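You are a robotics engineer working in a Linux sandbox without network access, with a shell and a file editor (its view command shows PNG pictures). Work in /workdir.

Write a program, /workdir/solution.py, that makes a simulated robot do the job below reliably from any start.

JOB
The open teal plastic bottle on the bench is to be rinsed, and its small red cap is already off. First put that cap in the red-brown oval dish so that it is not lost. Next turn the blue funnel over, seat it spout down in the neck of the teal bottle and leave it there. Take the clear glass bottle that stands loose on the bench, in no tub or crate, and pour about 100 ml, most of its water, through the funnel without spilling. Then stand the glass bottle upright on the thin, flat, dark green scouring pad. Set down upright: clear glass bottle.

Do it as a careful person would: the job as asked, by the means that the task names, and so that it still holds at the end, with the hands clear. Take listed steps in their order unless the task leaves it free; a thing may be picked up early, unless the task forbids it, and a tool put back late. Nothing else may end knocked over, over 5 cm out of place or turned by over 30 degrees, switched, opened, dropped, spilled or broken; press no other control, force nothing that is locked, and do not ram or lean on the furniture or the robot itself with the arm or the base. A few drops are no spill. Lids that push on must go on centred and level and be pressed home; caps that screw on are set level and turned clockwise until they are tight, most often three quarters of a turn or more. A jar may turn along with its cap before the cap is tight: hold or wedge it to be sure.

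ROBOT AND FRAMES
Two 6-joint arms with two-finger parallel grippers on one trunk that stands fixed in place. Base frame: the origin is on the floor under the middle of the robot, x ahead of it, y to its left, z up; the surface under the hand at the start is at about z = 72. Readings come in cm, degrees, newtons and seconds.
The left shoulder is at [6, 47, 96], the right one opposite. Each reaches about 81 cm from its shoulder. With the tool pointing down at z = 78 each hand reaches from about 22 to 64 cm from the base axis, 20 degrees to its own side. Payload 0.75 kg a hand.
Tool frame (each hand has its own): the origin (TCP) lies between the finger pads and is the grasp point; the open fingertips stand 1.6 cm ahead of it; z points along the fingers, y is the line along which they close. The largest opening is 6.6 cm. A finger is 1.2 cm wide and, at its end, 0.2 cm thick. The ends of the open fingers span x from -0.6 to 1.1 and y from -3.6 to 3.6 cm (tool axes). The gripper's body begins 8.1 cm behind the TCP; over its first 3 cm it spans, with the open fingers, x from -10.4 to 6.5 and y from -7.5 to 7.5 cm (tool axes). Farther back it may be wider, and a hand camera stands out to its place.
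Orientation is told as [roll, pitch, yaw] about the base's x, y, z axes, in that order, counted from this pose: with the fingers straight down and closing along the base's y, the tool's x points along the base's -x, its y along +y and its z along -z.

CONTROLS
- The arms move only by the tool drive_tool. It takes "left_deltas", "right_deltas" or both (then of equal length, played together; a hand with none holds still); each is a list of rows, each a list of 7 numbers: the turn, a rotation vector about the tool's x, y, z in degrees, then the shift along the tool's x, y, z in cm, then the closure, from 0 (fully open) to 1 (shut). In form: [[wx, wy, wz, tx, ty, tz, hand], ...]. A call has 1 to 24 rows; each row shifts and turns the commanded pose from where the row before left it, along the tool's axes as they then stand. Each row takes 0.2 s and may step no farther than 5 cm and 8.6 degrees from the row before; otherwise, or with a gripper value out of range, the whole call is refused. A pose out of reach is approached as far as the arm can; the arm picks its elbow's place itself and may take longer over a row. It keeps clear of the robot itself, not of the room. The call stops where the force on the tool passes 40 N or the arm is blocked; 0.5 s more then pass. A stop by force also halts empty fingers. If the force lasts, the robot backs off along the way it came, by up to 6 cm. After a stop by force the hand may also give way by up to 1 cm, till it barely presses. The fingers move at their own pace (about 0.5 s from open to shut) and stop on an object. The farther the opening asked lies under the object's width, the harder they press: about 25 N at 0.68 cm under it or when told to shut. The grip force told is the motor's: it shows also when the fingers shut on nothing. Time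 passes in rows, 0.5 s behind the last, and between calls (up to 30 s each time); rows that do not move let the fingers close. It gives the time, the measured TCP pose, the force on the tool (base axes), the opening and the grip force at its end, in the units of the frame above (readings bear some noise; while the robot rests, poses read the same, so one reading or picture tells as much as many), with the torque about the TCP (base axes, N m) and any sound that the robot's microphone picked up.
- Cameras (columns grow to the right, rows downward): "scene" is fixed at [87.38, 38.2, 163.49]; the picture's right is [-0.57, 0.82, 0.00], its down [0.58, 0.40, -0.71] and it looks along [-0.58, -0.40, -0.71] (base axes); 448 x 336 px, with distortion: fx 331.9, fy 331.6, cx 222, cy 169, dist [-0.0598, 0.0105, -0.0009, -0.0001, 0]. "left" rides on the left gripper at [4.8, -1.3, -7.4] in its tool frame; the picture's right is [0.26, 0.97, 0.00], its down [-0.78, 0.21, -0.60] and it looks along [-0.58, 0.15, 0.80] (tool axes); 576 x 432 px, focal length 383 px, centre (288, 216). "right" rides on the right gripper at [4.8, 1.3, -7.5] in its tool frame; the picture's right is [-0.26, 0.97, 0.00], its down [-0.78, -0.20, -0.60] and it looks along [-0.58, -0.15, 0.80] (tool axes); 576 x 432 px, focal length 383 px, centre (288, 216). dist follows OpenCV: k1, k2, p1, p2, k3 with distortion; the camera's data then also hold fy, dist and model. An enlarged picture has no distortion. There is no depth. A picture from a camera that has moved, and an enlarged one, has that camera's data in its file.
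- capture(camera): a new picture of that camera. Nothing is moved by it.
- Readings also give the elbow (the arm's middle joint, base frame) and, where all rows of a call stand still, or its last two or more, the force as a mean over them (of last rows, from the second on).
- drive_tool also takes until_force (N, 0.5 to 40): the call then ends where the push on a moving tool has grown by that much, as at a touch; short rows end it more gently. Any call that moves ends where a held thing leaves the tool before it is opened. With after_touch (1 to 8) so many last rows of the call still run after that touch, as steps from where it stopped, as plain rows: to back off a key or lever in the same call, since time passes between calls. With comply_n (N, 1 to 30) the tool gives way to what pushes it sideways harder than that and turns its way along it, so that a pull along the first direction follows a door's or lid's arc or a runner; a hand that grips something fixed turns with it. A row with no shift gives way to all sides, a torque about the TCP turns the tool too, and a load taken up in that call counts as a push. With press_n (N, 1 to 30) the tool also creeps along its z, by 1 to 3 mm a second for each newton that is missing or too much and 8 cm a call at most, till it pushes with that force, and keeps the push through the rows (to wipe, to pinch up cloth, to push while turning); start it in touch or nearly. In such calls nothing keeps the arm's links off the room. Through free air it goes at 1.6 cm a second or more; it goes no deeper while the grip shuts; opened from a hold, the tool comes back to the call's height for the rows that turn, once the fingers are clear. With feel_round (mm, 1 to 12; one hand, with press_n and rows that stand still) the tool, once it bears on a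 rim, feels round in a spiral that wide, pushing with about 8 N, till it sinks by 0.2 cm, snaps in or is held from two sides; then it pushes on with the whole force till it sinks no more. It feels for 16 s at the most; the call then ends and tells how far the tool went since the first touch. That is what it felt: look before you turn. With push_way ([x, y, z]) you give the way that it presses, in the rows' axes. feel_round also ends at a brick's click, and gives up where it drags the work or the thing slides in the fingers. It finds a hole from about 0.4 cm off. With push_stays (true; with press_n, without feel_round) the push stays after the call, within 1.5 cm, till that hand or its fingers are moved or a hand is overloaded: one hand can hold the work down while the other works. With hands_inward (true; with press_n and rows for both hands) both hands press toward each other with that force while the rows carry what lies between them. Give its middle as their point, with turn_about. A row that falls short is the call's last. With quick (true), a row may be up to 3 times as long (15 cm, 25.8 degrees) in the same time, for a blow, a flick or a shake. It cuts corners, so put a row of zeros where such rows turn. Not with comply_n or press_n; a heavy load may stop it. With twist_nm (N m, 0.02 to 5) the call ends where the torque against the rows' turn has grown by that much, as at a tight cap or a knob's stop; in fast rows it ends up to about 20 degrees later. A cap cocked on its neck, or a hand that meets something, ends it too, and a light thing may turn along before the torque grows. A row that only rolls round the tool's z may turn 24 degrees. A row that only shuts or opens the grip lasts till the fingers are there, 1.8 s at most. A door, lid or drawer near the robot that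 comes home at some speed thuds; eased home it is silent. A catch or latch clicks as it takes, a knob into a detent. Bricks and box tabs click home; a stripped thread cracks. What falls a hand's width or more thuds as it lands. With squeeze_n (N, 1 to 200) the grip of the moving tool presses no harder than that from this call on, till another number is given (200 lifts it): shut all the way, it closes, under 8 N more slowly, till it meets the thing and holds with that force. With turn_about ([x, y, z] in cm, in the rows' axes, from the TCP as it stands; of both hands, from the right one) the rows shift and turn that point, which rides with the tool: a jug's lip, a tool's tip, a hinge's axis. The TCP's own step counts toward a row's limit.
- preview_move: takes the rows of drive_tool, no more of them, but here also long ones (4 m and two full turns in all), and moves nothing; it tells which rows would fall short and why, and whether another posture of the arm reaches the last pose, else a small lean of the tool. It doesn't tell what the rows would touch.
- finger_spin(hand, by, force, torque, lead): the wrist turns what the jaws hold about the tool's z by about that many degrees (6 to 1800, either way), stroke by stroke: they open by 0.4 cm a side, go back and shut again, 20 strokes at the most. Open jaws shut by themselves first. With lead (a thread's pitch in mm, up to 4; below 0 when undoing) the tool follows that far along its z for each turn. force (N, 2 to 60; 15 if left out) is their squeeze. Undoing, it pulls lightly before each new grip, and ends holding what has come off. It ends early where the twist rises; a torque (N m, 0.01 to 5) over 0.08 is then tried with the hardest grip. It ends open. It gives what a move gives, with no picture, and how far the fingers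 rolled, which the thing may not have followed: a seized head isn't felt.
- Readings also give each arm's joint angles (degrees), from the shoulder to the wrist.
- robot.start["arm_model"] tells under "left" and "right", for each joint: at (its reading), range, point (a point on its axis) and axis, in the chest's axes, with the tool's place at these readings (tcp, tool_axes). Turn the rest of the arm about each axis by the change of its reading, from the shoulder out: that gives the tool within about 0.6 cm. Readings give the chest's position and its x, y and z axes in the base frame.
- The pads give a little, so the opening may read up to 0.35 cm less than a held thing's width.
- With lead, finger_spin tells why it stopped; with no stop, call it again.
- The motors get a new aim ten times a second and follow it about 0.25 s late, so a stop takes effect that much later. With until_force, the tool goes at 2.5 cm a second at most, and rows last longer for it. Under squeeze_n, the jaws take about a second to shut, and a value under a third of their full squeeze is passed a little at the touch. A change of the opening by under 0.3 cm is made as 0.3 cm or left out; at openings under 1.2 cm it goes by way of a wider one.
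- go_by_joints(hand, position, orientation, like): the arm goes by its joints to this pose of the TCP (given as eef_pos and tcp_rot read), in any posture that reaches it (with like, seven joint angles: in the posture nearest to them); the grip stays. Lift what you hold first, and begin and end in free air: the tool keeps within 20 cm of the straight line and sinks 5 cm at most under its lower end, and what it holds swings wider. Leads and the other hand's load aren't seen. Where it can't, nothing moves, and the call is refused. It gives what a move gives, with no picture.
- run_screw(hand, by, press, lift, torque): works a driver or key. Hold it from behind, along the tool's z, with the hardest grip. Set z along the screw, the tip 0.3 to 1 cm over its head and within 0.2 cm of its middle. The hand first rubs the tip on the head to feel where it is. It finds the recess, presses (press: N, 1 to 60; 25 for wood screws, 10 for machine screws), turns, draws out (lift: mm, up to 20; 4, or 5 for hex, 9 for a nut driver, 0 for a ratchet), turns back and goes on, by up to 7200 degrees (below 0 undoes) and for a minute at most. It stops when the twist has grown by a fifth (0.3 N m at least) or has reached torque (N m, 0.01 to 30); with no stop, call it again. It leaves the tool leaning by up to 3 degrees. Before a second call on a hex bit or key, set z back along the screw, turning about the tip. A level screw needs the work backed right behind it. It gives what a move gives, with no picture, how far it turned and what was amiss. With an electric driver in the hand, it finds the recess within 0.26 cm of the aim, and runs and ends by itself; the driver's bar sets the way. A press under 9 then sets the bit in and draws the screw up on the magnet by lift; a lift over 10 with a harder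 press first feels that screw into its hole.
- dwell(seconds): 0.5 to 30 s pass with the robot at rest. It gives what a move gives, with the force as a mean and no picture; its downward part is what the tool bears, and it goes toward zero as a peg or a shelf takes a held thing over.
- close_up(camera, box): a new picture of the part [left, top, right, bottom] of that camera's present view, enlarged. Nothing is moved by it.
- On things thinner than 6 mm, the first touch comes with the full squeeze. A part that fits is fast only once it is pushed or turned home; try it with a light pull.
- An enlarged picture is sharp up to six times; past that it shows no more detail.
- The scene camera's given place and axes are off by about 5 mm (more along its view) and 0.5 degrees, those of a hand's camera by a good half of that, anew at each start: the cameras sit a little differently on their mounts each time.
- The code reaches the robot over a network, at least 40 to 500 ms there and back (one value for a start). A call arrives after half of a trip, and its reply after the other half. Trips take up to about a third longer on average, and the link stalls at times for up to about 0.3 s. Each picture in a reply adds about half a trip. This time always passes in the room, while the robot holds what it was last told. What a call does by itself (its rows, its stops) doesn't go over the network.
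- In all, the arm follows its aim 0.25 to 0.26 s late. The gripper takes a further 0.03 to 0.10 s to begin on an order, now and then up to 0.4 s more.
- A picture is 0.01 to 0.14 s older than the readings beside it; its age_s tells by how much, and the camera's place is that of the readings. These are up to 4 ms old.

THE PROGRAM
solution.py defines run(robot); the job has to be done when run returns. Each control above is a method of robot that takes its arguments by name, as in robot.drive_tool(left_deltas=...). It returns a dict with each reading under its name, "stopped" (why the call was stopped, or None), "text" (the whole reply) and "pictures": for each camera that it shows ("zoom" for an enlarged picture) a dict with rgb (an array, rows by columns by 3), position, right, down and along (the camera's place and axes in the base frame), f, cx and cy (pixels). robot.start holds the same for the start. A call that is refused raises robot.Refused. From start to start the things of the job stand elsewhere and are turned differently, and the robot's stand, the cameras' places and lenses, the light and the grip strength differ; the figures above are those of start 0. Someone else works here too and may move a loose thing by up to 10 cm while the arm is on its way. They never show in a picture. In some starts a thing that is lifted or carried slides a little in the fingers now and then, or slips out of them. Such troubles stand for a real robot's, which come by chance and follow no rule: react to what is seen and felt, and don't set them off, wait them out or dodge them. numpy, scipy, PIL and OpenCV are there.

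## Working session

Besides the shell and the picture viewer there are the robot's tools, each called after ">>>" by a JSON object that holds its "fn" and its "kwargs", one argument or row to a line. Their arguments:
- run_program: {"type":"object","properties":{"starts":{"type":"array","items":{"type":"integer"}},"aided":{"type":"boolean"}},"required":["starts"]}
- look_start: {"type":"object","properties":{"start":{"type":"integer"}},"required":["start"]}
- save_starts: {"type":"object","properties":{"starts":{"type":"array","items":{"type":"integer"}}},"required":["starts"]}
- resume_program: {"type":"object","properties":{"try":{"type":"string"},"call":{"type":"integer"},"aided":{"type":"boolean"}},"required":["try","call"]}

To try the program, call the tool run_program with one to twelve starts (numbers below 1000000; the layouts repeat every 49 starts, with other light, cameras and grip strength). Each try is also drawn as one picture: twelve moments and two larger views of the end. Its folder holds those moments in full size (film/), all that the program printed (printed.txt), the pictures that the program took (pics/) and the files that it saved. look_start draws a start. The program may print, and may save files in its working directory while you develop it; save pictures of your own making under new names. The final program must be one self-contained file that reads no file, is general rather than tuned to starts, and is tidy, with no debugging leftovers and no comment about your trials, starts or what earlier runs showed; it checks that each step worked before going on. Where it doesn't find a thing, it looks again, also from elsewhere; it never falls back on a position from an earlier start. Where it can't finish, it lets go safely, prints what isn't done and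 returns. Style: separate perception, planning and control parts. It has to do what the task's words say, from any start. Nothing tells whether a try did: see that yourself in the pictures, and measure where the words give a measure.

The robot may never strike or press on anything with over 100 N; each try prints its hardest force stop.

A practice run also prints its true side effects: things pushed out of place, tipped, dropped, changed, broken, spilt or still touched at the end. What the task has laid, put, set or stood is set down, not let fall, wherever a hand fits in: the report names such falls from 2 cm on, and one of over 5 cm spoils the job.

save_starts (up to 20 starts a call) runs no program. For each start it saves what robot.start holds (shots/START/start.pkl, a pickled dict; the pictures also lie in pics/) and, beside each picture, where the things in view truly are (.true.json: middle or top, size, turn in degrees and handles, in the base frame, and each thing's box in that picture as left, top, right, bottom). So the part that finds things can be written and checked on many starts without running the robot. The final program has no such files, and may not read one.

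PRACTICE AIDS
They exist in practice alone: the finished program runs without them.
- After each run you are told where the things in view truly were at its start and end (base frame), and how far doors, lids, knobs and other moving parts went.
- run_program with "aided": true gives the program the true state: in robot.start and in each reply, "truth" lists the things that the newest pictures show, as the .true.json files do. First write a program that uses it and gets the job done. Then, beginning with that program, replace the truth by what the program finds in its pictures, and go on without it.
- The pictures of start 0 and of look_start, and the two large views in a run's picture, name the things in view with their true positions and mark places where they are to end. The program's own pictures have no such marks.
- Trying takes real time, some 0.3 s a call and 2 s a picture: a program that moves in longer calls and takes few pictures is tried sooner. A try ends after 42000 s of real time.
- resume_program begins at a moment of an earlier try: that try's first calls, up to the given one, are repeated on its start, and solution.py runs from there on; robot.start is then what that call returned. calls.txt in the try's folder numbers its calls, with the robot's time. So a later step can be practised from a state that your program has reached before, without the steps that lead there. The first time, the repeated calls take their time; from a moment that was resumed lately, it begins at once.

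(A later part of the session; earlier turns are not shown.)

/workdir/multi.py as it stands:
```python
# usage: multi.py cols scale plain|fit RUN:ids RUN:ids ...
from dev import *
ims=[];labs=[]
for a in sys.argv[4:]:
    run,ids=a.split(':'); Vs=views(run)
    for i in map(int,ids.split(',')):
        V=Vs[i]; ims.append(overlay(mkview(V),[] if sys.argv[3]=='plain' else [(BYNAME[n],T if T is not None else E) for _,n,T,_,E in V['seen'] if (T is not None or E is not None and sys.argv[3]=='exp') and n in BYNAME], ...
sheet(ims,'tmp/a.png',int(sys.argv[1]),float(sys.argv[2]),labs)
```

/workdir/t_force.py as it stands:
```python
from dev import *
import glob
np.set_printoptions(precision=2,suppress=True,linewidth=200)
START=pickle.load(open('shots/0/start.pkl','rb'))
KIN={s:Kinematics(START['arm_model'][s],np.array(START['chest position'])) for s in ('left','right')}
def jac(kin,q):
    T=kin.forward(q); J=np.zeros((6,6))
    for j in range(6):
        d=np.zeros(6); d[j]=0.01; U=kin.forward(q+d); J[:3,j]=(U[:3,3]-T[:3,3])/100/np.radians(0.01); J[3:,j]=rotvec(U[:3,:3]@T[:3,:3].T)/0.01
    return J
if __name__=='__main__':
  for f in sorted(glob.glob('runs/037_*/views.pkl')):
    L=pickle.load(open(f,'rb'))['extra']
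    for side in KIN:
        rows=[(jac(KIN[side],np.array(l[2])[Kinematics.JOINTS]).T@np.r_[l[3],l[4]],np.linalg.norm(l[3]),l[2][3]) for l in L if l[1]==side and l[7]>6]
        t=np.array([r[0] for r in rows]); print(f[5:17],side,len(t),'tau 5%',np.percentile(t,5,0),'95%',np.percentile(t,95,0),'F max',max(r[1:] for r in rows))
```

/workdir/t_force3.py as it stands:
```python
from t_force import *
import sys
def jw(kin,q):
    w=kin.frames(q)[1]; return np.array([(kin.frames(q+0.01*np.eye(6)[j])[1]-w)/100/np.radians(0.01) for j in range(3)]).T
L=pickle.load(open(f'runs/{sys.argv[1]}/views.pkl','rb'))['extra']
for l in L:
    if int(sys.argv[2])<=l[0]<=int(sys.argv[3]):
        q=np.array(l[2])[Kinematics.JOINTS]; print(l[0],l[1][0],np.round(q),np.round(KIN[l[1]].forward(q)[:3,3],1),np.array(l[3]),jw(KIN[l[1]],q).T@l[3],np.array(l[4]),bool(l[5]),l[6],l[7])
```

```bash
cd /workdir && wc -l src/*.py && cat src/job.py
```

```text
   127 src/arm.py
    79 src/cam.py
    32 src/e1.py
    22 src/e2.py
    32 src/e3.py
    54 src/e4.py
    14 src/e5.py
    13 src/e6.py
    18 src/e7.py
    21 src/e8.py
    23 src/e9.py
    31 src/exp2.py
    61 src/exp_common.py
    71 src/fit0.py
    29 src/g1.py
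    96 src/hook.py
   367 src/job.py
   159 src/kin.py
   159 src/look.py
   261 src/plan.py
   308 src/see.py
    63 src/water.py
    86 src/ways.py
    24 src/x1.py
  2150 total
class Job(Station):
    """The four steps, and the handling that they share. A step may be begun anew at any point."""

    TO_POUR = 100.0

    def __init__(self, robot):
        super().__init__(robot)
        self.sources = {}  # where each thing was taken from
        self.put_by = {}  # which arm has left a thing at its goal
        self.gauge, self.water_left, self.water_wanted = Gauge(), None, None

    def close_in(self, arm, thing, grip, stations, leeway):
        """Approach in steps, each aimed by a new picture; returns the thing's pose, or None if it is not within `leeway`."""
        T = self.room.poses[thing]
        for k, (station, spread) in enumerate(zip(stations, (5.0, 1.6, 1.0, 1.0))):
            arm.glide(T @ shifted(grip, station), within=0.25 if k else 0.5)
            seen = track(self.hand_view(arm), thing, T, spread, tilt=2.0 if k else 4.0)
            if seen is None or distance(seen.T, T)[0] > leeway:
                return None
            T = seen.T
        arm.glide(T @ shifted(grip, stations[-1]))
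        arm.glide(T @ grip, speed=0.8, stride=1.6)
        return T

    def pick(self, arm, errand):
        thing = errand.thing
        for attempt in range(5):
            self.inspect(arm, thing)
            chosen = self.go(arm, lambda: self.planner[arm].plan_pick(errand))
            if chosen is None:
                raise Missed(f"there is no way to take the {thing.name} to the {errand.target.name}")
            outside = arm.pose
            T = self.close_in(arm, thing, *chosen, 7.0 if attempt else 4.0)
            if T is not None:
                arm.set_opening(0, squeeze_n=errand.squeeze)
                arm.wait(0.4)
                if errand.widths[0] < arm.gap < errand.widths[1]:
                    arm.load, arm.hold, arm.width = thing, centred(inverse(arm.pose) @ T), arm.gap
                    self.sources[thing] = np.r_[T[:2, 3], BENCH]
                    self.standing.remove(thing)
                    arm.shift(7 * UP, speed=0.6)
                    return
                arm.set_opening(Arm.OPENING)
            arm.glide(outside, within=1.0)
            if attempt:
                errand = errand._replace(grips=[(cost + 4 * (distance(grip, chosen[0])[1] < 25), grip, stations)
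                                                for cost, grip, stations in errand.grips])
        raise Failed(f"the {thing.name} could not be picked up")

    def fetch(self, errand):
        """Get a thing into a hand that can bring it to its goal; returns that arm."""
        takers = [getattr(self, side) for side in errand.sides]
        for _ in range(4):
            for arm in self.other:
                self.rest(arm)
            holder = next((arm for arm in self.other if arm.load), None)
            if holder in takers and self.planner[holder].plan_carry(errand):
                return holder
            plans = {arm: None if holder else self.planner[arm].plan_pick(errand) for arm in takers}
            costs = {arm: plans[arm].cost + 3 * rank for rank, arm in enumerate(takers) if plans[arm]}
            if costs:
                self.pick(min(costs, key=costs.get), errand)
            else:
                self.hand_over(errand, holder, takers)
        raise Failed(f"the {errand.thing.name} cannot be brought to the {errand.target.name}")

    def hand_over(self, errand, holder, takers):
        """Stand a thing that no hand can bring to its goal from where it is on a free spot from where one can."""
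        for play, place, giver in product((3.0, 0.0), self.room.free_spots(errand.thing), [holder] if holder else self.other):
            move = errand._replace(goal=apply(inverse(self.room.poses[errand.target]), place), ways=setting_ways(0), skip=[])
            plan = self.planner[giver].plan_carry(move) if holder else self.planner[giver].plan_pick(move)
            landings = place + ring(0, play, count=4 if play else 1)
            if plan and any(all(self.planner[arm].finding(errand.thing, p).plan_pick(errand) for p in landings) for arm in takers):
                if not holder:
                    self.pick(giver, move)
                return self.set_down(giver, place)
        if not holder:
            self.hunt(errand.thing)
        raise Missed(f"there is no way to bring the {errand.thing.name} to the {errand.target.name}")

    def carry(self, arm, errand):
        """Carry the load to the start of the best of its ways; returns that way's label."""
        self.rest(self.other[arm])
        label = self.go(arm, lambda: self.planner[arm].plan_carry(errand), speed=2.0)
        if label is None:
            raise Missed(f"the way to the {errand.target.name} is blocked")
        if arm.load is GLASS:
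            self.look_at_glass(arm)
        return label

    def line_up(self, arm, errand):
        """Carry the load to its goal, and have the other hand measure how it lies there.

        Returns the way's label and the sighting of the target."""
        tried = []
        for attempt in range(6):
            place = apply(self.room.poses[errand.target], errand.goal)
            label = self.carry(arm, errand)
            self.observe(arm, errand, tried)
            offset = self.relate(arm, errand)
            if offset is None:
                self.take_in(self.hand_view(self.other[arm]))
                self.take_in(self.scene_view())
            elif np.linalg.norm(apply(self.room.poses[errand.target], errand.goal) - place) < 6:
                if offset.pairs[0][1].view.hand or attempt > 2:
                    return label, offset.pairs[0][1]
        raise Failed(f"the {arm.load.name} cannot be lined up with the {errand.target.name}")

    def let_go(self, arm, *widths):
        arm.set_opening(*widths)
        self.room.put(arm.load, arm.pose @ arm.hold, 1.0)
        self.put_by[arm.load] = arm
        arm.load = None

    def back_away(self, arm):
        arm.shift(-9 * unit(arm.pose[:3, 2] * [1, 1, 0]), speed=1.0)

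    def loose_again(self, thing, doubt=8.0):
        """Reckon with a thing on the bench, somewhere below where it last was."""
        self.room.riders.pop(BOTTLE if thing is FUNNEL else None, None)
        self.room.put(thing, pose(np.eye(3), [*self.room.place(thing)[:2], BENCH]), doubt)
        self.standing.append(thing)
        del self.put_by[thing]

    def set_down(self, arm, place):
        """Stand the load at a place on the bench or, if there is no way there, on a free spot."""
        thing, planner = arm.load, self.planner[arm]
        self.rest(self.other[arm])
        for place in (place, *self.room.free_spots(thing)):
            rest = self.go(arm, lambda: planner.choose(planner.placings(place, setting_ways(0))), speed=2.0)
            if rest is not None:
                break
        else:
            raise Failed(f"there is no safe place for the {thing.name}")
        if thing is GLASS:
            self.look_at_glass(arm)
        arm.lower(shifted(rest, place - 4 * UP) @ inverse(arm.hold))
        self.let_go(arm, *np.linspace(arm.gap + 0.4, Arm.OPENING, 4))
        self.loose_again(thing, 2.0)
        arm.shift(-9 * arm.pose[:3, 2], speed=1.0)

    def cap_into_dish(self):
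        if CAP not in self.put_by:
            if CAP in self.standing:
                self.inspect(self.left, DISH)
            arm = self.fetch(CAP_TO_DISH)
            rest = self.carry(arm, CAP_TO_DISH)
            dish = track(self.hand_view(arm, past_load=True), DISH, self.room.poses[DISH], 3.0)
            if dish is None or distance(dish.T, self.room.poses[DISH])[0] > 4:
                self.inspect(arm, DISH)
                raise Missed("the dish is not where it was")
            arm.glide(shifted(rest, dish.T[:3, 3] + 3 * UP) @ inverse(arm.hold), within=0.4)
            arm.glide(shifted(rest, dish.T[:3, 3]) @ inverse(arm.hold), speed=0.8, within=0.4)
            self.let_go(arm, 4.2, 5.0)
            arm.shift(10 * UP)
            arm.set_opening(Arm.OPENING)
        arm, tried = self.put_by[CAP], []
        for _ in range(4):
            view = self.hand_view(arm)
            dish = track(view, DISH, self.room.poses[DISH], 3.0)
            if dish and cap_in_dish(view, dish.T):
                return
            self.aim(arm, [self.room.place(DISH)], 24, 100, [DISH], tried)
        self.loose_again(CAP)
        raise Missed("the cap cannot be seen in the dish")

    def centre_spout(self, arm):
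        """Bring the funnel upright and its tip over the neck; returns the offset that is left."""
        straighten = np.eye(3)
        for _ in range(6):
            tip, neck = apply(arm.pose @ arm.hold, TIP), apply(self.room.poses[BOTTLE], NECK)
            arm.glide(pose(straighten, neck + 3.5 * UP - straighten @ tip) @ arm.pose, speed=0.8, within=0.15)
            offset = self.relate(arm, FUNNEL_TO_NECK)
            if offset is None:
                break
            funnel, bottle = offset.pairs[0]
            straighten = turn_onto(-funnel.T[:3, 2], bottle.T[:3, 2])
            if np.hypot(*offset.vector[:2]) < 0.5 and lean(straighten) < 5:
                return offset
        raise Missed("the funnel's spout is not over the neck")

    def insert_spout(self, arm):
        """Lower the spout into the neck. One view alone tells depth too poorly for that, so others are added as needed."""
        observer, offset = self.other[arm], self.centre_spout(arm)
        tried = [observer.pose]

        def with_new_view():
            return self.relate(arm, FUNNEL_TO_NECK, [seen.view for seen, _ in offset.pairs]) or offset

        while parallax(offset) < 30 and len(tried) < 4 and self.observe(arm, FUNNEL_TO_NECK, tried, 18):
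            offset = with_new_view()
        if len(tried) > 1 and self.visit(observer, [(0, tried[:1], True)]):
            offset = with_new_view()
        above, (funnel, bottle) = arm.pose, offset.pairs[0]
        arm.glide(shifted(above, offset.vector + 2.8 * UP), speed=0.5, within=0.15)
        arm.glide(shifted(above, offset.vector + 0.2 * UP), speed=0.5, within=0.3, stride=1.0)
        if not (self.seen_again(FUNNEL, funnel, 0.85, (arm.pose - above)[:3, 3]) and self.seen_again(BOTTLE, bottle, 1.5)):
            arm.glide(shifted(above, 2 * UP), speed=0.6, within=1.0)
            raise Missed("the funnel's spout has not gone into the neck")

    def seat_funnel(self):
        if FUNNEL not in self.put_by:
            arm = self.fetch(FUNNEL_TO_NECK)
            self.line_up(arm, FUNNEL_TO_NECK)
            self.insert_spout(arm)
            self.let_go(arm, *np.arange(arm.gap + 0.4, 4.8, 0.35))
            self.room.seat(FUNNEL, BOTTLE, SEAT)
            arm.shift(-1.5 * UP, speed=0.5)
            arm.set_opening(*np.linspace(5.0, Arm.OPENING, 5))
            self.back_away(arm)
        self.rest(self.put_by[FUNNEL])
        observer, tried = self.other[self.put_by[FUNNEL]], []
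        for _ in range(3):
            found = self.measure(observer, (FUNNEL, self.room.poses[FUNNEL], TIP), (BOTTLE, self.room.poses[BOTTLE], NECK))
            if found and np.hypot(*found.vector[:2]) < 1.5 and found.vector[2] > 2.0:
                return
            self.aim(observer, [self.room.place(FUNNEL), self.room.place(FUNNEL) - 16 * UP], 35, 60, [BOTTLE, FUNNEL], tried)
        self.loose_again(FUNNEL)
        raise Missed("the funnel cannot be seen in the neck")

    def tip(self, yaw, tilt, roll=0.0, within=1.0):
        """Tip the glass bottle over the funnel to a true tilt."""
        arm, back = self.right, turn([1, 0, 0], self.gauge.misread)
        as_read = shifted(tipped(yaw, tilt), self.room.place(FUNNEL)) @ pose(back, GLASS_GRIP - back @ GLASS_GRIP)
        arm.glide(rolled(as_read, roll) @ inverse(arm.hold), within=within, stride=8)

    def tip_back(self, yaw):
        for tilt in (76, 60, 30, 0):
            if tilt < lean(self.right.pose @ self.right.hold):
                self.tip(yaw, tilt)

    def watch_glass(self, yaw):
        """Look at the tipped glass bottle. If it has slid too far for pouring, stand it down to be taken anew."""
        look = self.look_at_glass(self.right)
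        if glass_slide(self.right.hold) > 2.0:
            self.tip_back(yaw)
            self.set_down(self.right, self.sources[GLASS])
            raise Missed("the glass bottle has slid in the fingers")
        return look

    def measure_filling(self, yaw):
        """Tip the glass bottle as far as it goes without pouring, reading its water on the way."""
        looks = []
        for tilt in (38, 46, 54, 62, 68, 74, 78):
            self.tip(yaw, tilt)
            self.right.wait(1.0)
            looks.append(self.watch_glass(yaw))
        self.water_left = self.gauge.calibrate(looks, 95, 200)
        if self.water_left is None:
            self.tip_back(yaw)
            raise Missed("the water in the glass bottle cannot be made out")
        self.water_wanted = max(self.water_left - self.TO_POUR, 8.0)

    def pour_round(self, yaw, peak):
        """Tip the glass bottle to a peak and back, and see what is left; where that cannot be seen, it is estimated."""
        before = self.water_left
        self.tip(yaw, 84, within=0.4)
        self.tip(yaw, peak)
        self.water_left -= max(0.6 * (before - self.water_wanted), 8)
        PROBE(self, 'peak')
        self.right.wait(np.clip((before - self.water_wanted) / 25, 0.6, 2.5))
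        self.tip(yaw, 78)
        for tilt, roll in ((79, -25), (83, -25), (81, -12)):
            self.tip(yaw, tilt, roll)
            self.right.wait(2.0)
            left = self.gauge.read(*self.watch_glass(yaw), max(0.4 * before - 15, 5), before + 12)
            if left is not None:
                self.water_left = min(left, before)
                return

    def pour(self):
        """A marble in the neck shuts the mouth when the bottle is tipped far, and frees it when it is tipped back: so pour in rounds."""
        yaw, funnel = self.line_up(self.fetch(GLASS_TO_FUNNEL), GLASS_TO_FUNNEL)
        self.watch_glass(yaw)
        self.tip(yaw, 20)
        if self.water_left is None:
            self.measure_filling(yaw)
        else:
            for tilt in (50, 75):
                self.tip(yaw, tilt)
                self.watch_glass(yaw)
        peak = pouring_tilt(self.water_wanted + 42)
        while self.water_left > self.water_wanted + 4 and peak < 104 and self.seen_again(FUNNEL, funnel, 1.6):
            before = self.water_left
            self.pour_round(yaw, peak)
            stuck = before - self.water_left < 0.3 * (before - self.water_wanted)
            peak += np.clip((self.water_left - self.water_wanted) / 30, 0.3, 1.2) + 0.7 * stuck
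        self.tip_back(yaw)
        PROBE(self, 'upright')
        if self.water_left > self.water_wanted + 12:
            raise Missed("too little water has come out")
        print(f"About {self.TO_POUR + self.water_wanted - self.water_left:.0f} ml are poured.")

    def stand_glass(self):
        if GLASS not in self.put_by:
            errand = GLASS_TO_PAD._replace(ways=standing_ways(self.room.poses[PAD][:3, 0]))
            arm = self.fetch(errand)
            rest, _ = self.line_up(arm, errand)

            def at(height):
                return shifted(rest, apply(self.room.poses[PAD], PAD_TOP) + height * UP) @ inverse(arm.hold)

            rise = arm.kin.burden(arm.q, GLASS.mass) < EASY_LIFT - 0.5
            arm.glide(at(4.0), within=0.4, rise=rise)
            self.look_at_glass(arm)
            self.relate(arm, errand)
            arm.glide(at(2.0), speed=0.6, within=0.4, rise=rise)
            arm.lower(at(-0.7))
            self.let_go(arm, 5.4, 5.8, 6.2, Arm.OPENING)
            self.back_away(arm)
        arm, tried = self.put_by[GLASS], []
        for observer in (self.other[arm], arm, self.other[arm], arm):
            if tried:
                self.rest(self.other[observer])
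                self.aim(observer, [self.room.place(PAD), self.room.place(PAD) + 6 * UP], 30, 75, [GLASS, PAD], tried)
            tried.append(observer.pose)
            found = self.measure(observer, (GLASS, self.room.poses[GLASS], FOOT), (PAD, self.room.poses[PAD], PAD_TOP))
            if found and np.all(np.abs(found.vector @ found.pairs[0][1].T[:3, :2]) < (3.8, 2.2)):
                self.rest(self.other[arm])
                self.rest(arm)
                return
        self.loose_again(GLASS)
        raise Missed("the glass bottle cannot be seen standing on the pad")

    def recover(self, trouble):
        """Get the hand whose move went wrong into free air, with the glass bottle upright."""
        arm = trouble.arm
        if isinstance(trouble, Dropped):
            thing = arm.load
            self.let_go(arm, Arm.OPENING)
            self.loose_again(thing)
        if arm.load is None:
            arm.set_opening(Arm.OPENING)
            arm.shift(-8 * arm.pose[:3, 2], speed=1.0)
        else:
            right = turn_onto((arm.pose @ arm.hold)[:3, 2], UP) if arm.load is GLASS else np.eye(3)
            arm.glide(pose(right @ arm.pose[:3, :3], arm.pose[:3, 3] + 6 * UP), within=1.0)

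    def attempt(self, action, *arguments):
        """Do something, and begin it anew after a mishap; True once it has worked."""
        for _ in range(7):
            try:
                action(*arguments)
                return True
            except Stopped as trouble:
                print(f"The {trouble.arm.side} arm stopped: {trouble}.")
                with suppress(Stopped, self.robot.Refused):
                    self.recover(trouble)
            except (Missed, self.robot.Refused) as trouble:
                print(f"Trying again: {trouble}.")
            except Failed as trouble:
                print(f"Giving up: {trouble}.")
                break
        return False


def run(robot):
    job = Job(robot)
    steps = [(job.survey, "find the things"), (job.cap_into_dish, "put the cap in the dish"),
             (job.seat_funnel, "seat the funnel in the teal bottle"), (job.pour, "pour 100 ml through the funnel"),
             (job.stand_glass, "stand the glass bottle on the pad")]
    while steps and job.attempt(steps[0][0]):
        steps.pop(0)
    for arm in (job.left, job.right):
        if arm.load:
            job.attempt(job.set_down, arm, job.sources[arm.load])
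    print("Not done: " + "; ".join(what for _, what in steps) + "." if steps else "The job is done.")
```

```bash
cd /workdir && cat src/arm.py && cat src/look.py
```

```text
class Stopped(Exception):
    """An arm's move was cut short."""

    def __init__(self, arm, why):
        super().__init__(why)
        self.arm = arm


class FellShort(Stopped):
    """The arm could not take a pose on its way."""


class Dropped(Stopped):
    """The thing in the hand is gone."""


class Arm:
    """One arm: follows paths by rows, and trims out the sag and stiction that its readings show."""

    PLAY = np.array([0.12, 0.8, 0.35, 0.1, 0.2, 0.1])  # degrees by which friction holds a joint off its aim
    OPENING = 6.6

    def __init__(self, robot, side):
        self.robot, self.side = robot, side
        self.kin = Kinematics(robot.start["arm_model"][side], np.array(robot.start["chest position"]))
        self._read(robot.start)
        self.mount = inverse(self.pose) @ View(robot.start["pictures"][side]).frame
        self.command, self.closure = self.pose.copy(), 0.0
        self.sag = np.zeros(6)
        self.load, self.hold, self.width = None, None, 0.0  # the thing in the hand, its pose in the tool's frame, and the gap on it

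    def _read(self, reply):
        self.pose = pose_from_reading(reply[self.side + "_eef_pos"], reply[self.side + "_tcp_rot"])
        self.q = np.array(reply[self.side + "_joint angles"])[Kinematics.JOINTS]
        self.gap = reply[self.side + "_finger_gap"]
        self.time = reply["time"]

    def _aim(self):
        q = self.kin.nearest(self.command, self.q, margin=-20.0)
        return self.q if q is None or np.abs(q - self.q).max() > 12 else q

    def _drive(self, poses, closures=None, **options):
        rows, before = [], self.command
        for k, T in enumerate(poses):
            step, before = inverse(before) @ T, T
            closure = self.closure if closures is None else closures[k]
            rows.append([float(a) for a in (*rotvec(step[:3, :3]), *step[:3, 3], closure)])
        for k in range(0, len(rows), 24):
            reply = self.robot.drive_tool(**{self.side + "_deltas": rows[k:k + 24]}, **options)
            self._read(reply)
            last = min(k + 24, len(rows)) - 1
            self.command, self.closure = poses[last], rows[last][6]
            short = "out of reach" in reply["text"]
            if reply["stopped"] or short:
                self.command = self.kin.forward(self.q - short * self.sag)
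            if self.load and self.closure == 1.0 and self.gap < 0.5 * self.width:
                raise Dropped(self, f"the {self.load.name} slipped out of the hand")
            if reply["stopped"]:
                raise Stopped(self, reply["stopped"])
            if short:
                raise FellShort(self, "a pose was out of reach")
        lag = self.q - self._aim()
        self.sag = np.clip(self.sag, lag - self.PLAY, lag + self.PLAY)

    def follow(self, path, speed=3.0, **options):
        """Run through joint waypoints, at most `speed` cm a row, with a soft start and end."""
        corners = np.vstack([self._aim(), path])
        fine = np.vstack([np.linspace(a, b, 2 + int(np.abs(b - a).max() / 0.5)) for a, b in zip(corners, corners[1:])])
        _, _, tcp, R = self.kin.frames(fine)
        shift = np.linalg.norm(np.diff(tcp, axis=0), axis=1)
        twist = np.degrees(np.linalg.norm(np.diff(R, axis=0), axis=(1, 2)) / np.sqrt(2))
        joint = np.abs(np.diff(fine, axis=0)).max(axis=1)
        run = np.r_[0, np.cumsum(np.maximum(np.maximum(shift, twist / 2.2), joint / 2.5) / speed + 1e-9)]
        count = int(np.ceil(run[-1]))
        pace = np.ones(count) if count < 3 else np.r_[0.3, 0.7, np.ones(count - 2), 0.7, 0.3]
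        marks = np.cumsum(pace) / pace.sum() * run[-1]
        joints = np.stack([np.interp(marks, run, column) for column in fine.T], -1)
        first, *others = (self.kin.forward(q) for q in joints)
        self._drive(straight(self.command, first, 2.8) + others, **options)

    def _step(self, poses, speed, rise=True, **options):
        """Run through poses with each joint led by its friction. Without `rise`, the shoulder is not asked to lift."""
        path, q = [], self.q
        for T in poses:
            goal = self.kin.nearest(T, q, margin=0.0)
            if goal is None or np.abs(goal - q).max() > 60:
                raise FellShort(self, "a pose is out of reach")
            goal[1] = goal[1] if rise else max(goal[1], q[1])
            need, q = goal - q, goal
            lead = np.where(np.abs(need) > 0.12, np.sign(need) * self.PLAY - self.sag, self._aim() - self.q)
            path.append(goal + np.clip(lead, -4, 4))
        was = self.q
        self.follow(path, speed, **options)
        went = self.q - was
        self.sag = np.where(went * np.sign(need) > 0.25, self.q - self._aim() + np.sign(went) * self.PLAY, self.sag)

    def glide(self, T, speed=1.5, within=0.2, stride=3.0, **options):
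        """Go straight to T, by the readings and not just by the command."""
        poses = straight(self.pose, T, stride / 2)
        for k in range(0, len(poses), 2):
            self._step(poses[k:k + 2], speed, **options)
        for _ in range(4):
            shift, twist = distance(self.pose, T)
            if shift < within and twist < 7 * within:
                break
            self._step([T], speed, **options)

    def shift(self, by, speed=1.5, within=1.0, **options):
        self.glide(shifted(self.pose, by), speed, within, **options)

    def lower(self, T):
        """Go down to T, or to a touch. Friction can feign a touch, so it has to be felt twice at one height."""
        touches = [np.inf]
        while len(touches) < 2 or touches[-1] < touches[-2] - 0.3:
            try:
                return self._step(straight(self.pose, T, 1.0), 0.4, rise=False, until_force=8)
            except Dropped:
                raise
            except Stopped:
                touches.append(self.pose[2, 3])

    def set_opening(self, *widths, **options):
        closures = [float(np.clip(1 - width / self.OPENING, 0, 1)) for width in widths]
        self._drive([self.command] * len(widths), closures, **options)

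    def wait(self, seconds):
        self._drive([self.command] * max(1, round(seconds / 0.2)))
class Failed(Exception):
    """A step that cannot be done."""


class Missed(Exception):
    """A step that did not come off and may be tried again."""


class Station:
    """The two arms with their cameras, and the room as these have shown it."""

    LOOKOUTS = {"left": [(40, 20), (46, 42), (48, 5), (30, 30), (57, 26), (32, 0)],
                "right": [(44, -20), (46, -42), (52, -6), (30, -32), (58, -28), (32, -8)]}

    def __init__(self, robot):
        self.robot, self.room = robot, Room()
        self.left, self.right = Arm(robot, "left"), Arm(robot, "right")
        self.other = {self.left: self.right, self.right: self.left}
        self.planner = {arm: Planner(arm, other, self.room) for arm, other in self.other.items()}
        self.scene = View(robot.start["pictures"]["scene"])
        self.standing = list(THINGS)

    def hand_view(self, arm, past_load=False):
        picture = self.robot.capture(camera=arm.side)["pictures"][arm.side]
        screens = [apply(arm.pose, body) for body in finger_bodies(arm.gap)]
        if past_load and arm.load:
            screens += [apply(arm.pose @ arm.hold, body) for body in arm.load.patches[0].bodies]
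        return View(picture, arm, screens)

    def scene_view(self):
        return View(self.robot.capture(camera="scene")["pictures"]["scene"])

    def scene_close_up(self, point, half):
        u, v = self.scene.project(point)
        high = np.clip(half * self.scene.f / np.linalg.norm(point - self.scene.eye), 30, self.scene.height / 2)
        wide = high * self.scene.width / self.scene.height
        u, v = np.clip(u, wide, self.scene.width - wide), np.clip(v, high, self.scene.height - high)
        box = [int(a) for a in (u - wide, v - high, u + wide, v + high)]
        return View(self.robot.close_up(camera="scene", box=box)["pictures"]["zoom"])

    def take_in(self, view):
        """Update the room from a view; returns the sightings."""
        found = {}
        for thing in self.standing:
            seen = spot(view, thing, self.room.haunts(thing))
            if seen:
                found[thing] = seen
                self.room.note(thing, seen)
                for body in thing.patches[0].bodies:
                    view.screen(apply(seen.T, body), 1)
        return found

    @staticmethod
    def go(arm, planning, speed=3.0):
        """Travel as `planning` lays out from where the arm is; returns the plan's label, or None if there is no way."""
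        for _ in range(4):
            plan = planning()
            if plan is None:
                return None
            with suppress(FellShort):
                if np.abs(arm.q - plan.path).max() > 1.5:
                    arm.follow(plan.path, speed)
                if np.abs(arm.q - plan.path[-1]).max() < 25:
                    return plan.label
        raise Stopped(arm, "the planned posture was not reached")

    def visit(self, arm, options):
        return self.go(arm, lambda: self.planner[arm].choose(options, fine=False)) is not None

    def rest(self, arm):
        """Take an empty hand out of the way, to its own side."""
        if arm.load is None and all(distance(arm.pose, T)[0] > 3 for T in rest_poses(arm)):
            self.visit(arm, [(0, [T], T) for T in rest_poses(arm)])

    def aim(self, arm, points, best_range, best_dip, skip, tried, apart=10):
        """Bring a hand's camera to a view of some points, `apart` cm or more from the poses tried, and add it to these."""
        options = self.planner[arm].viewpoints(points, best_range, best_dip, skip)
        reached = self.visit(arm, [o for o in options if all(distance(o[2], T)[0] > apart for T in tried)])
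        tried.append(arm.pose)
        return reached

    def look_out(self, arm, number):
        """Take a high view of one part of the bench."""
        options = self.planner[arm].viewpoints([[*self.LOOKOUTS[arm.side][number], BENCH]], 52, 95)
        self.visit(arm, [o for o in options if o[2][2, 3] > TALL + 3])
        return self.hand_view(arm)

    def survey(self):
        views = [self.look_out(arm, number) for number in (0, 1) for arm in self.other] + [self.scene_view()]
        for view in views:
            self.take_in(view)
        for thing in THINGS:
            if thing not in self.room.poses:
                views += self.hunt(thing)
        self.room.set_clutter(find_clutter(views, Room.CELLS, self.room.poses))

    def hunt(self, thing):
        """Search the whole bench for a thing with the free hands; returns the views taken."""
        self.room.doubts[thing] = 200.0
        views = []
        for number, arm in product((2, 3, 4, 5, 0, 1), self.other):
            if arm.load is None:
                views.append(self.look_out(arm, number))
                if thing in self.take_in(views[-1]):
                    return views
        raise Failed(f"the {thing.name} cannot be found")

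    def inspect(self, arm, thing):
        """Find a thing afresh from close by."""
        tried = []
        for attempt in range(5):
            if attempt == 3:
                self.hunt(thing)
            elif attempt:
                self.take_in(self.scene_view())
            self.rest(self.other[arm])
            T = self.room.poses[thing]
            points = apply(T, thing.patches[0].outline(np.eye(4), apply(inverse(T), arm.kin.shoulder), 12)[0])
            if self.aim(arm, points, 40 if attempt in (1, 2) else 32, 75, [thing], tried):
                seen = self.take_in(self.hand_view(arm, past_load=True)).get(thing)
                if seen:
                    self.room.doubts[thing] = max(self.room.doubts[thing], seen.doubt)
                    self.room.note(thing, seen)
                    return
        raise Failed(f"the {thing.name} cannot be made out")

    def look_at_glass(self, arm):
        """See how the glass bottle lies in the fingers now; returns the view and the bottle's pose."""
        view, believed = self.hand_view(arm), arm.pose @ arm.hold
        T = slid_glass(view, believed)
        if T is None:  # the label has slid out of the picture
            T = believed @ pose(np.eye(3), (glass_slide(arm.hold) - 3.0) * UP)
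        arm.hold = inverse(arm.pose) @ T
        return view, T

    def measure(self, observer, first, second, earlier=()):
        """The offset from a point on one thing to a point on another, as offset_between gives it."""
        middle = (apply(first[1], 5 * UP) + apply(*second[1:])) / 2
        return offset_between([self.hand_view(observer), self.scene_close_up(middle, 20), *earlier], first, second, 4.5)

    def observe(self, arm, errand, tried, apart=10):
        """Bring the other hand to a view of the load and its goal."""
        held, place = apply(arm.pose @ arm.hold, 5 * UP), apply(self.room.poses[errand.target], errand.goal)
        points = np.linspace(held, place + 0.3 * (place - held), 5)
        return self.aim(self.other[arm], points, 14 + np.linalg.norm(points[-1] - points[0]), 65, [errand.target], tried, apart)

    def relate(self, arm, errand, earlier=()):
        """Measure with the other hand from the load to its goal, and put the target there in the room; returns the offset or None."""
        held, there = arm.pose @ arm.hold, self.room.poses[errand.target]
        offset = self.measure(self.other[arm], (arm.load, held, errand.point), (errand.target, there, errand.goal), earlier)
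        if offset:
            self.room.shift(errand.target, apply(held, errand.point) + offset.vector - apply(there, errand.goal))
        return offset

    def seen_again(self, thing, seen, within, moved=0.0):
        """Whether the camera of a sighting, which has stood still since, shows the thing at that place, or `moved` from it."""
        T = shifted(seen.T, moved)
        again = track(self.hand_view(seen.view.hand) if seen.view.hand else self.scene_close_up(T[:3, 3], 28), thing, T, 1.0)
        return again is not None and distance(again.T, T)[0] < within * max(seen.range / 35, 1.0)
```

```bash
cd /workdir && grep -n "c9[0-9]\|c1[0-3][0-9]\|OFFSET\|STOP\|still there\|Trying\|stopped" runs/041_start127/trace.txt | cut -c1-240 | sed -n 1,90p
```

```text
71:  OFFSET funnel -> teal bottle [-0.62 -1.12 -7.99] expected [-0.16 -0.26 -7.05]
76:  OFFSET funnel -> teal bottle [-0.32 -0.05 -3.59] expected [-0.03  0.03 -3.53]
81:  OFFSET funnel -> teal bottle [ 0.27  0.26 -3.66] expected [ 0.07  0.01 -3.5 ]
83:  v27 c90 right track funnel: [ 49.51  -5.98 112.6 ] ax [ 0.09 -0.   -1.  ] sup 0.89 vis 1.00 
84:  v27 c90 right track teal bottle: [53.54 -6.34 72.15] ax [-0.1   0.02  0.99] sup 1.00 vis 0.31 
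85:  v28 c91 scene track funnel: [ 50.07  -6.75 110.44] ax [-0.01  0.01 -1.  ] sup 0.71 vis 1.00 
86:  v28 c91 scene track teal bottle: NONE
89:  OFFSET funnel -> teal bottle [ 0.4   0.33 -3.75] expected [ 0.27  0.26 -3.66]
91:  v29 c93 right track funnel: [ 48.52  -3.6  113.97] ax [ 0.05  0.03 -1.  ] sup 0.88 vis 1.00 
92:  v29 c93 right track teal bottle: [50.9  -2.57 73.5 ] ax [-0.07 -0.03  1.  ] sup 0.85 vis 0.63 
93:  v30 c94 scene track funnel: [ 50.03  -6.66 110.65] ax [-0.01  0.01 -1.  ] sup 0.73 vis 1.00 
94:  v30 c94 scene track teal bottle: [50.24 -5.47 71.59] ax [0.04 0.01 1.  ] sup 0.48 vis 0.92 
95:  v27 c90 right track funnel: [ 49.51  -5.98 112.6 ] ax [ 0.09 -0.   -1.  ] sup 0.89 vis 1.00 
96:  v27 c90 right track teal bottle: [53.49 -6.37 72.18] ax [-0.1   0.01  0.99] sup 1.00 vis 0.32 
99:  OFFSET funnel -> teal bottle [ 0.43  0.2  -3.76] expected [ 0.4   0.33 -3.75]
100:  v31 c104 right track funnel: [ 49.02  -3.28 112.03] ax [ 0.07  0.03 -1.  ] sup 0.81 vis 1.00 
101:  still there True (0.85, array([ 0.35,  0.2 , -2.14]))
102:  v32 c105 right track teal bottle: [51.25 -2.37 73.33] ax [-0.08 -0.03  1.  ] sup 0.84 vis 0.60 
103:  still there True (1.5,)
104:[190s c105] let_go left        
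105:STOP 106 stopped in row 1 (left hand): the force on the tool passed its limit at 40  ('left', [49.98, -6.25, 97.77], [1.6, -1.1, 3.8], [40.9, 46.4, 0.0, 73.8, -52.9, -45.9, -138.7])
106:The left arm stopped: stopped in row 1 (left hand): the force on the tool passed its limit at 40 N (the readings are from after the stop); the commanded pose is now the measured one.
107:[191s c106] recover 
108:[197s c109] seat_funnel
111:[201s c110] line_up left funnel
114:  v33 c113 right track funnel: [ 48.21  -0.67 116.05] ax [ 0.11 -0.23 -0.97] sup 0.76 vis 1.00 
115:  v33 c113 right track teal bottle: [52.22 -1.92 72.97] ax [-0.09 -0.05  1.  ] sup 0.89 vis 0.76 
116:  v34 c114 scene track funnel: [ 49.7   -3.57 111.82] ax [ 0.02 -0.23 -0.97] sup 0.71 vis 1.00 
117:  v34 c114 scene track teal bottle: NONE
118:  OFFSET funnel -> teal bottle [ 0.58  0.48 -6.6 ] expected [ 0.13  0.1  -8.23]
119:  v35 c117 right track funnel: [ 48.79  -0.18 113.38] ax [ 0.12 -0.24 -0.96] sup 0.89 vis 1.00 
120:  v35 c117 right track teal bottle: [52.12 -2.09 73.07] ax [-0.08 -0.05  1.  ] sup 0.88 vis 0.74 
121:  v36 c118 scene track funnel: [ 49.81  -3.61 108.21] ax [ 0.03 -0.21 -0.98] sup 0.70 vis 1.00 
122:  v36 c118 scene track teal bottle: NONE
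123:  OFFSET funnel -> teal bottle [-0.18 -0.02 -3.87] expected [ 0.07  0.03 -3.58]
124:  v37 c122 right track funnel: [ 48.7   -3.49 113.08] ax [ 0.1   0.05 -0.99] sup 0.86 vis 1.00 
125:  v37 c122 right track teal bottle: [52.24 -2.02 72.97] ax [-0.09 -0.04  1.  ] sup 0.92 vis 0.72 
126:  v38 c123 scene track funnel: [ 50.17  -5.9  109.81] ax [ 0.03  0.05 -1.  ] sup 0.65 vis 1.00 
127:  v38 c123 scene track teal bottle: NONE
128:  OFFSET funnel -> teal bottle [ 0.25 -0.23 -3.29] expected [ 0.08 -0.03 -3.6 ]
130:  v39 c125 right track funnel: NONE
131:  v39 c125 right track teal bottle: [49.05 -1.75 71.91] ax [-0.03  0.01  1.  ] sup 0.98 vis 0.44 
132:  v40 c126 scene track funnel: [ 49.92  -6.11 110.  ] ax [ 0.03  0.06 -1.  ] sup 0.67 vis 1.00 
133:  v40 c126 scene track teal bottle: NONE
134:  v37 c122 right track funnel: [ 48.7   -3.49 113.08] ax [ 0.1   0.05 -0.99] sup 0.86 vis 1.00 
135:  v37 c122 right track teal bottle: [52.19 -2.06 73.03] ax [-0.09 -0.05  1.  ] sup 0.91 vis 0.72 
136:  OFFSET funnel -> teal bottle [ 0.21 -0.3  -3.23] expected [ 0.25 -0.23 -3.29]
138:  v41 c129 right track funnel: [ 49.79  -8.97 112.75] ax [ 0.1   0.24 -0.96] sup 0.76 vis 1.00 
139:  v41 c129 right track teal bottle: [53.49 -4.48 72.34] ax [-0.11 -0.01  0.99] sup 1.00 vis 0.33 
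140:  v42 c130 scene track funnel: [ 49.86  -6.09 110.56] ax [ 0.04  0.07 -1.  ] sup 0.64 vis 1.00 
141:  v42 c130 scene track teal bottle: [50.32 -5.86 71.25] ax [0. 0. 1.] sup 0.47 vis 0.85 
142:  v37 c122 right track funnel: [ 48.7   -3.49 113.08] ax [ 0.1   0.05 -0.99] sup 0.86 vis 1.00 
143:  v37 c122 right track teal bottle: [52.28 -1.9  72.95] ax [-0.09 -0.05  1.  ] sup 0.92 vis 0.73 
144:  OFFSET funnel -> teal bottle [-0.03 -0.83 -3.05] expected [ 0.21 -0.3  -3.23]
146:  v43 c132 right track funnel: [ 48.22  -3.61 114.04] ax [ 0.11  0.04 -0.99] sup 0.85 vis 1.00 
147:  v43 c132 right track teal bottle: [51.6  -2.64 73.31] ax [-0.08 -0.03  1.  ] sup 0.74 vis 0.84 
148:  v44 c133 scene track funnel: [ 49.92  -5.91 110.81] ax [ 0.03  0.04 -1.  ] sup 0.69 vis 1.00 
149:  v44 c133 scene track teal bottle: [49.65 -6.97 69.63] ax [0.01 0.   1.  ] sup 0.45 vis 0.86 
150:  v41 c129 right track funnel: [ 49.79  -8.97 112.75] ax [ 0.1   0.24 -0.96] sup 0.76 vis 1.00 
151:  v41 c129 right track teal bottle: [53.47 -4.05 72.29] ax [-0.11 -0.03  0.99] sup 1.00 vis 0.33 
152:  v42 c130 scene track funnel: [ 49.86  -6.09 110.56] ax [ 0.04  0.07 -1.  ] sup 0.64 vis 1.00 
153:  v42 c130 scene track teal bottle: [50.25 -5.91 71.03] ax [0.02 0.02 1.  ] sup 0.46 vis 0.85 
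154:  v37 c122 right track funnel: [ 48.7   -3.49 113.08] ax [ 0.1   0.05 -0.99] sup 0.86 vis 1.00 
155:  v37 c122 right track teal bottle: [52.29 -1.9  72.92] ax [-0.09 -0.05  1.  ] sup 0.92 vis 0.73 
156:  OFFSET funnel -> teal bottle [ 0.02 -0.67 -3.34] expected [-0.03 -0.83 -3.05]
157:  v45 c139 right track funnel: NONE
158:  still there False (0.85, array([-0.01, -0.67, -3.22]))
159:Trying again: the funnel's spout has not gone into the neck.
170:  OFFSET funnel -> teal bottle None expected [ 0.18 -0.05 -8.36]
184:  OFFSET funnel -> teal bottle None expected [-0.01  0.14 -7.21]
195:  OFFSET funnel -> teal bottle None expected [-0.01  0.14 -7.21]
206:  OFFSET funnel -> teal bottle None expected [-0.01  0.14 -7.21]
217:  OFFSET funnel -> teal bottle None expected [-0.01  0.14 -7.21]
230:  OFFSET funnel -> teal bottle None expected [-0.01  0.14 -7.21]
241:STOP 183 stopped in row 6 (left hand): the force on the tool changed by as much as w ('left', [62.84, 20.43, 89.22], [0.7, -0.4, -4.6], [20.2, 41.7, 0.0, 99.1, -21.2, -47.0, 13.6])
243:STOP 184 stopped in row 5 (left hand): the force on the tool changed by as much as w ('left', [62.86, 20.43, 89.16], [-4.4, 1.6, -1.0], [20.2, 41.8, 0.0, 99.1, -21.2, -47.0, 13.7])
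```

```bash
cd /workdir && python t_force3.py 041_start127 92 112; python t_force3.py 041_start127 132 143; python multi.py 3 0.8 fit 041_start127:29,31,33,43,45,46
```

```text
92 r [46.  5. 66. -1. 87.  0.] [ 37.4 -15.3 116.5] [-0.4 -1.9 -9.4] [-0.39  2.85  2.51] [ 0.23 -0.13  0.1 ] False 16 6.59
95 l [  41.   42.   73.  -55.  -44. -136.] [ 50.   -6.2 102.9] [-16.4  13.2   3.4] [ 0.41 -2.95  1.73] [0.26 0.1  0.28] False 7 1.74
96 l [  41.   43.   73.  -55.  -44. -136.] [ 50.1  -6.3 101.9] [-12.6   9.1   3.9] [ 0.71 -2.78  0.96] [0.35 0.03 0.3 ] False 5 1.74
97 l [  41.   44.   73.  -55.  -45. -137.] [ 50.2  -6.2 101.2] [ 0.5 -1.7  7.1] [ 0.5  -3.62 -2.11] [0.37 0.04 0.22] False 5 1.74
98 l [  41.   44.   73.  -53.  -45. -139.] [ 50.2  -6.1 101.2] [-2.8  1.4  8.8] [ 0.4  -4.68 -1.94] [0.29 0.06 0.21] False 5 1.74
99 l [  41.   44.   73.  -51.  -46. -140.] [ 50.1  -6.2 101.1] [-0.9  1.5 15.6] [-0.28 -8.14 -3.92] [0.36 0.02 0.13] False 7 1.74
100 l [  41.   44.   73.  -51.  -46. -140.] [ 50.1  -6.3 101. ] [-8.3  6.6 21.7] [  0.24 -11.61  -4.31] [-0.36 -0.25 -0.53] False 7 1.7
101 l [  41.   44.   73.  -52.  -46. -140.] [ 50.2  -6.2 100.8] [-5.1  4.5 27. ] [ -0.03 -14.24  -6.24] [-0.35 -0.25 -0.33] False 6 1.7
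102 l [  41.   44.   73.  -52.  -46. -140.] [ 50.2  -6.2 100.6] [-1.8  1.8 28.3] [ -0.09 -14.76  -7.17] [-0.8  -0.19 -0.41] False 2 1.7
103 l [  41.   44.   73.  -52.  -46. -140.] [ 50.1  -6.3 100.6] [-0.2 -2.  31.2] [  0.85 -16.14  -8.46] [-0.03  0.04  0.21] False 1 1.7
106 l [  41.   46.   74.  -53.  -46. -139.] [50.  -6.2 97.8] [ 1.6 -1.1  3.8] [-0.11 -1.94 -1.28] [0.27 0.21 0.04] True 8 2.77
107 l [  41.   45.   74.  -57.  -43. -134.] [50.3 -6.1 97.6] [12.9 -9.7  8.1] [-0.55 -3.83 -4.47] [-0.48  0.35 -0.33] False 5 4.51
108 l [  41.   44.   74.  -60.  -41. -131.] [49.9 -6.3 98.6] [ 2.8 -1.7 -9.5] [-0.29  5.03  2.09] [-0.34  0.02 -0.21] False 7 4.55
109 l [  41.   40.   73.  -60.  -41. -129.] [ 49.7  -6.3 103.5] [-1.4  1.3 -9.3] [-0.03  4.66  2.79] [0.07 0.05 0.25] False 6 4.51
110 r [  1.  -9.  78.  -0. 112.   0.] [ 34.7 -46.8 117.2] [15.6  1.  10.2] [ 0.24  3.47 -1.2 ] [-0.12 -0.39 -0.04] False 14 6.59
111 l [  41.   40.   70.  -56.  -44. -129.] [ 50.2  -6.1 107.2] [ 2.3 -3.4  5.1] [ 0.56 -2.29 -1.85] [0.35 0.04 0.31] False 8 4.51
112 r [ 34.   2.  68.  10.  89. -24.] [ 39.  -20.5 117.9] [-13.4 -10.1 -13.7] [-0.31 -1.94  2.1 ] [-0.34  0.23 -0.03] False 13 6.59
134 l [  42.   39.   65.  -84.  -32. -107.] [ 50.3  -7.2 104.6] [-14.3  14.5   1.7] [-0.63 -3.29  1.05] [-0.03 -0.01 -0.31] False 8 4.51
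135 l [  42.   41.   65.  -83.  -32. -108.] [ 50.6  -7.4 103.1] [-2.5  2.6  2.5] [-0.13 -1.7  -0.42] [-0.12  0.08  0.05] False 6 4.51
136 l [  42.   41.   66.  -82.  -32. -109.] [ 50.7  -7.4 102.6] [ 3.2 -2.2  5.4] [-0.27 -2.48 -1.88] [ 0.16 -0.1   0.22] False 2 4.51
137 l [  42.   42.   67.  -79.  -32. -113.] [ 50.5  -7.3 101.3] [ 2.3 -3.4  6.1] [ 0.52 -2.87 -2.12] [ 0.21 -0.11  0.34] False 5 4.51
138 l [  42.   42.   68.  -77.  -33. -115.] [ 50.5  -7.3 100.6] [ 3.3 -2.4  3.3] [-0.23 -1.42 -1.34] [-0.24  0.13 -0.29] False 5 4.51
140 l [  42.   41.   67.  -83.  -32. -108.] [ 50.5  -7.1 101.7] [-2.3  0.3 -9.2] [0.69 4.67 2.8 ] [0.03 0.02 0.38] False 11 4.51
141 l [  42.   38.   65.  -88.  -33. -102.] [ 50.5  -6.7 105.8] [-0.6 -0.3 -7.6] [0.33 3.95 2.24] [-0.02  0.01  0.32] False 10 4.51
142 r [  1.  -9.  79.  -0. 112.   0.] [ 34.8 -46.7 117.1] [15.1  0.8 10.8] [ 0.17  3.06 -1.44] [ 0.15 -0.36  0.09] False 13 6.59
143 l [  41.   39.   68.  -59.  -42. -126.] [ 50.2  -6.3 108.9] [ 3.3 -3.5  6.4] [ 0.26 -2.82 -2.26] [0.33 0.01 0.28] False 15 4.51
```

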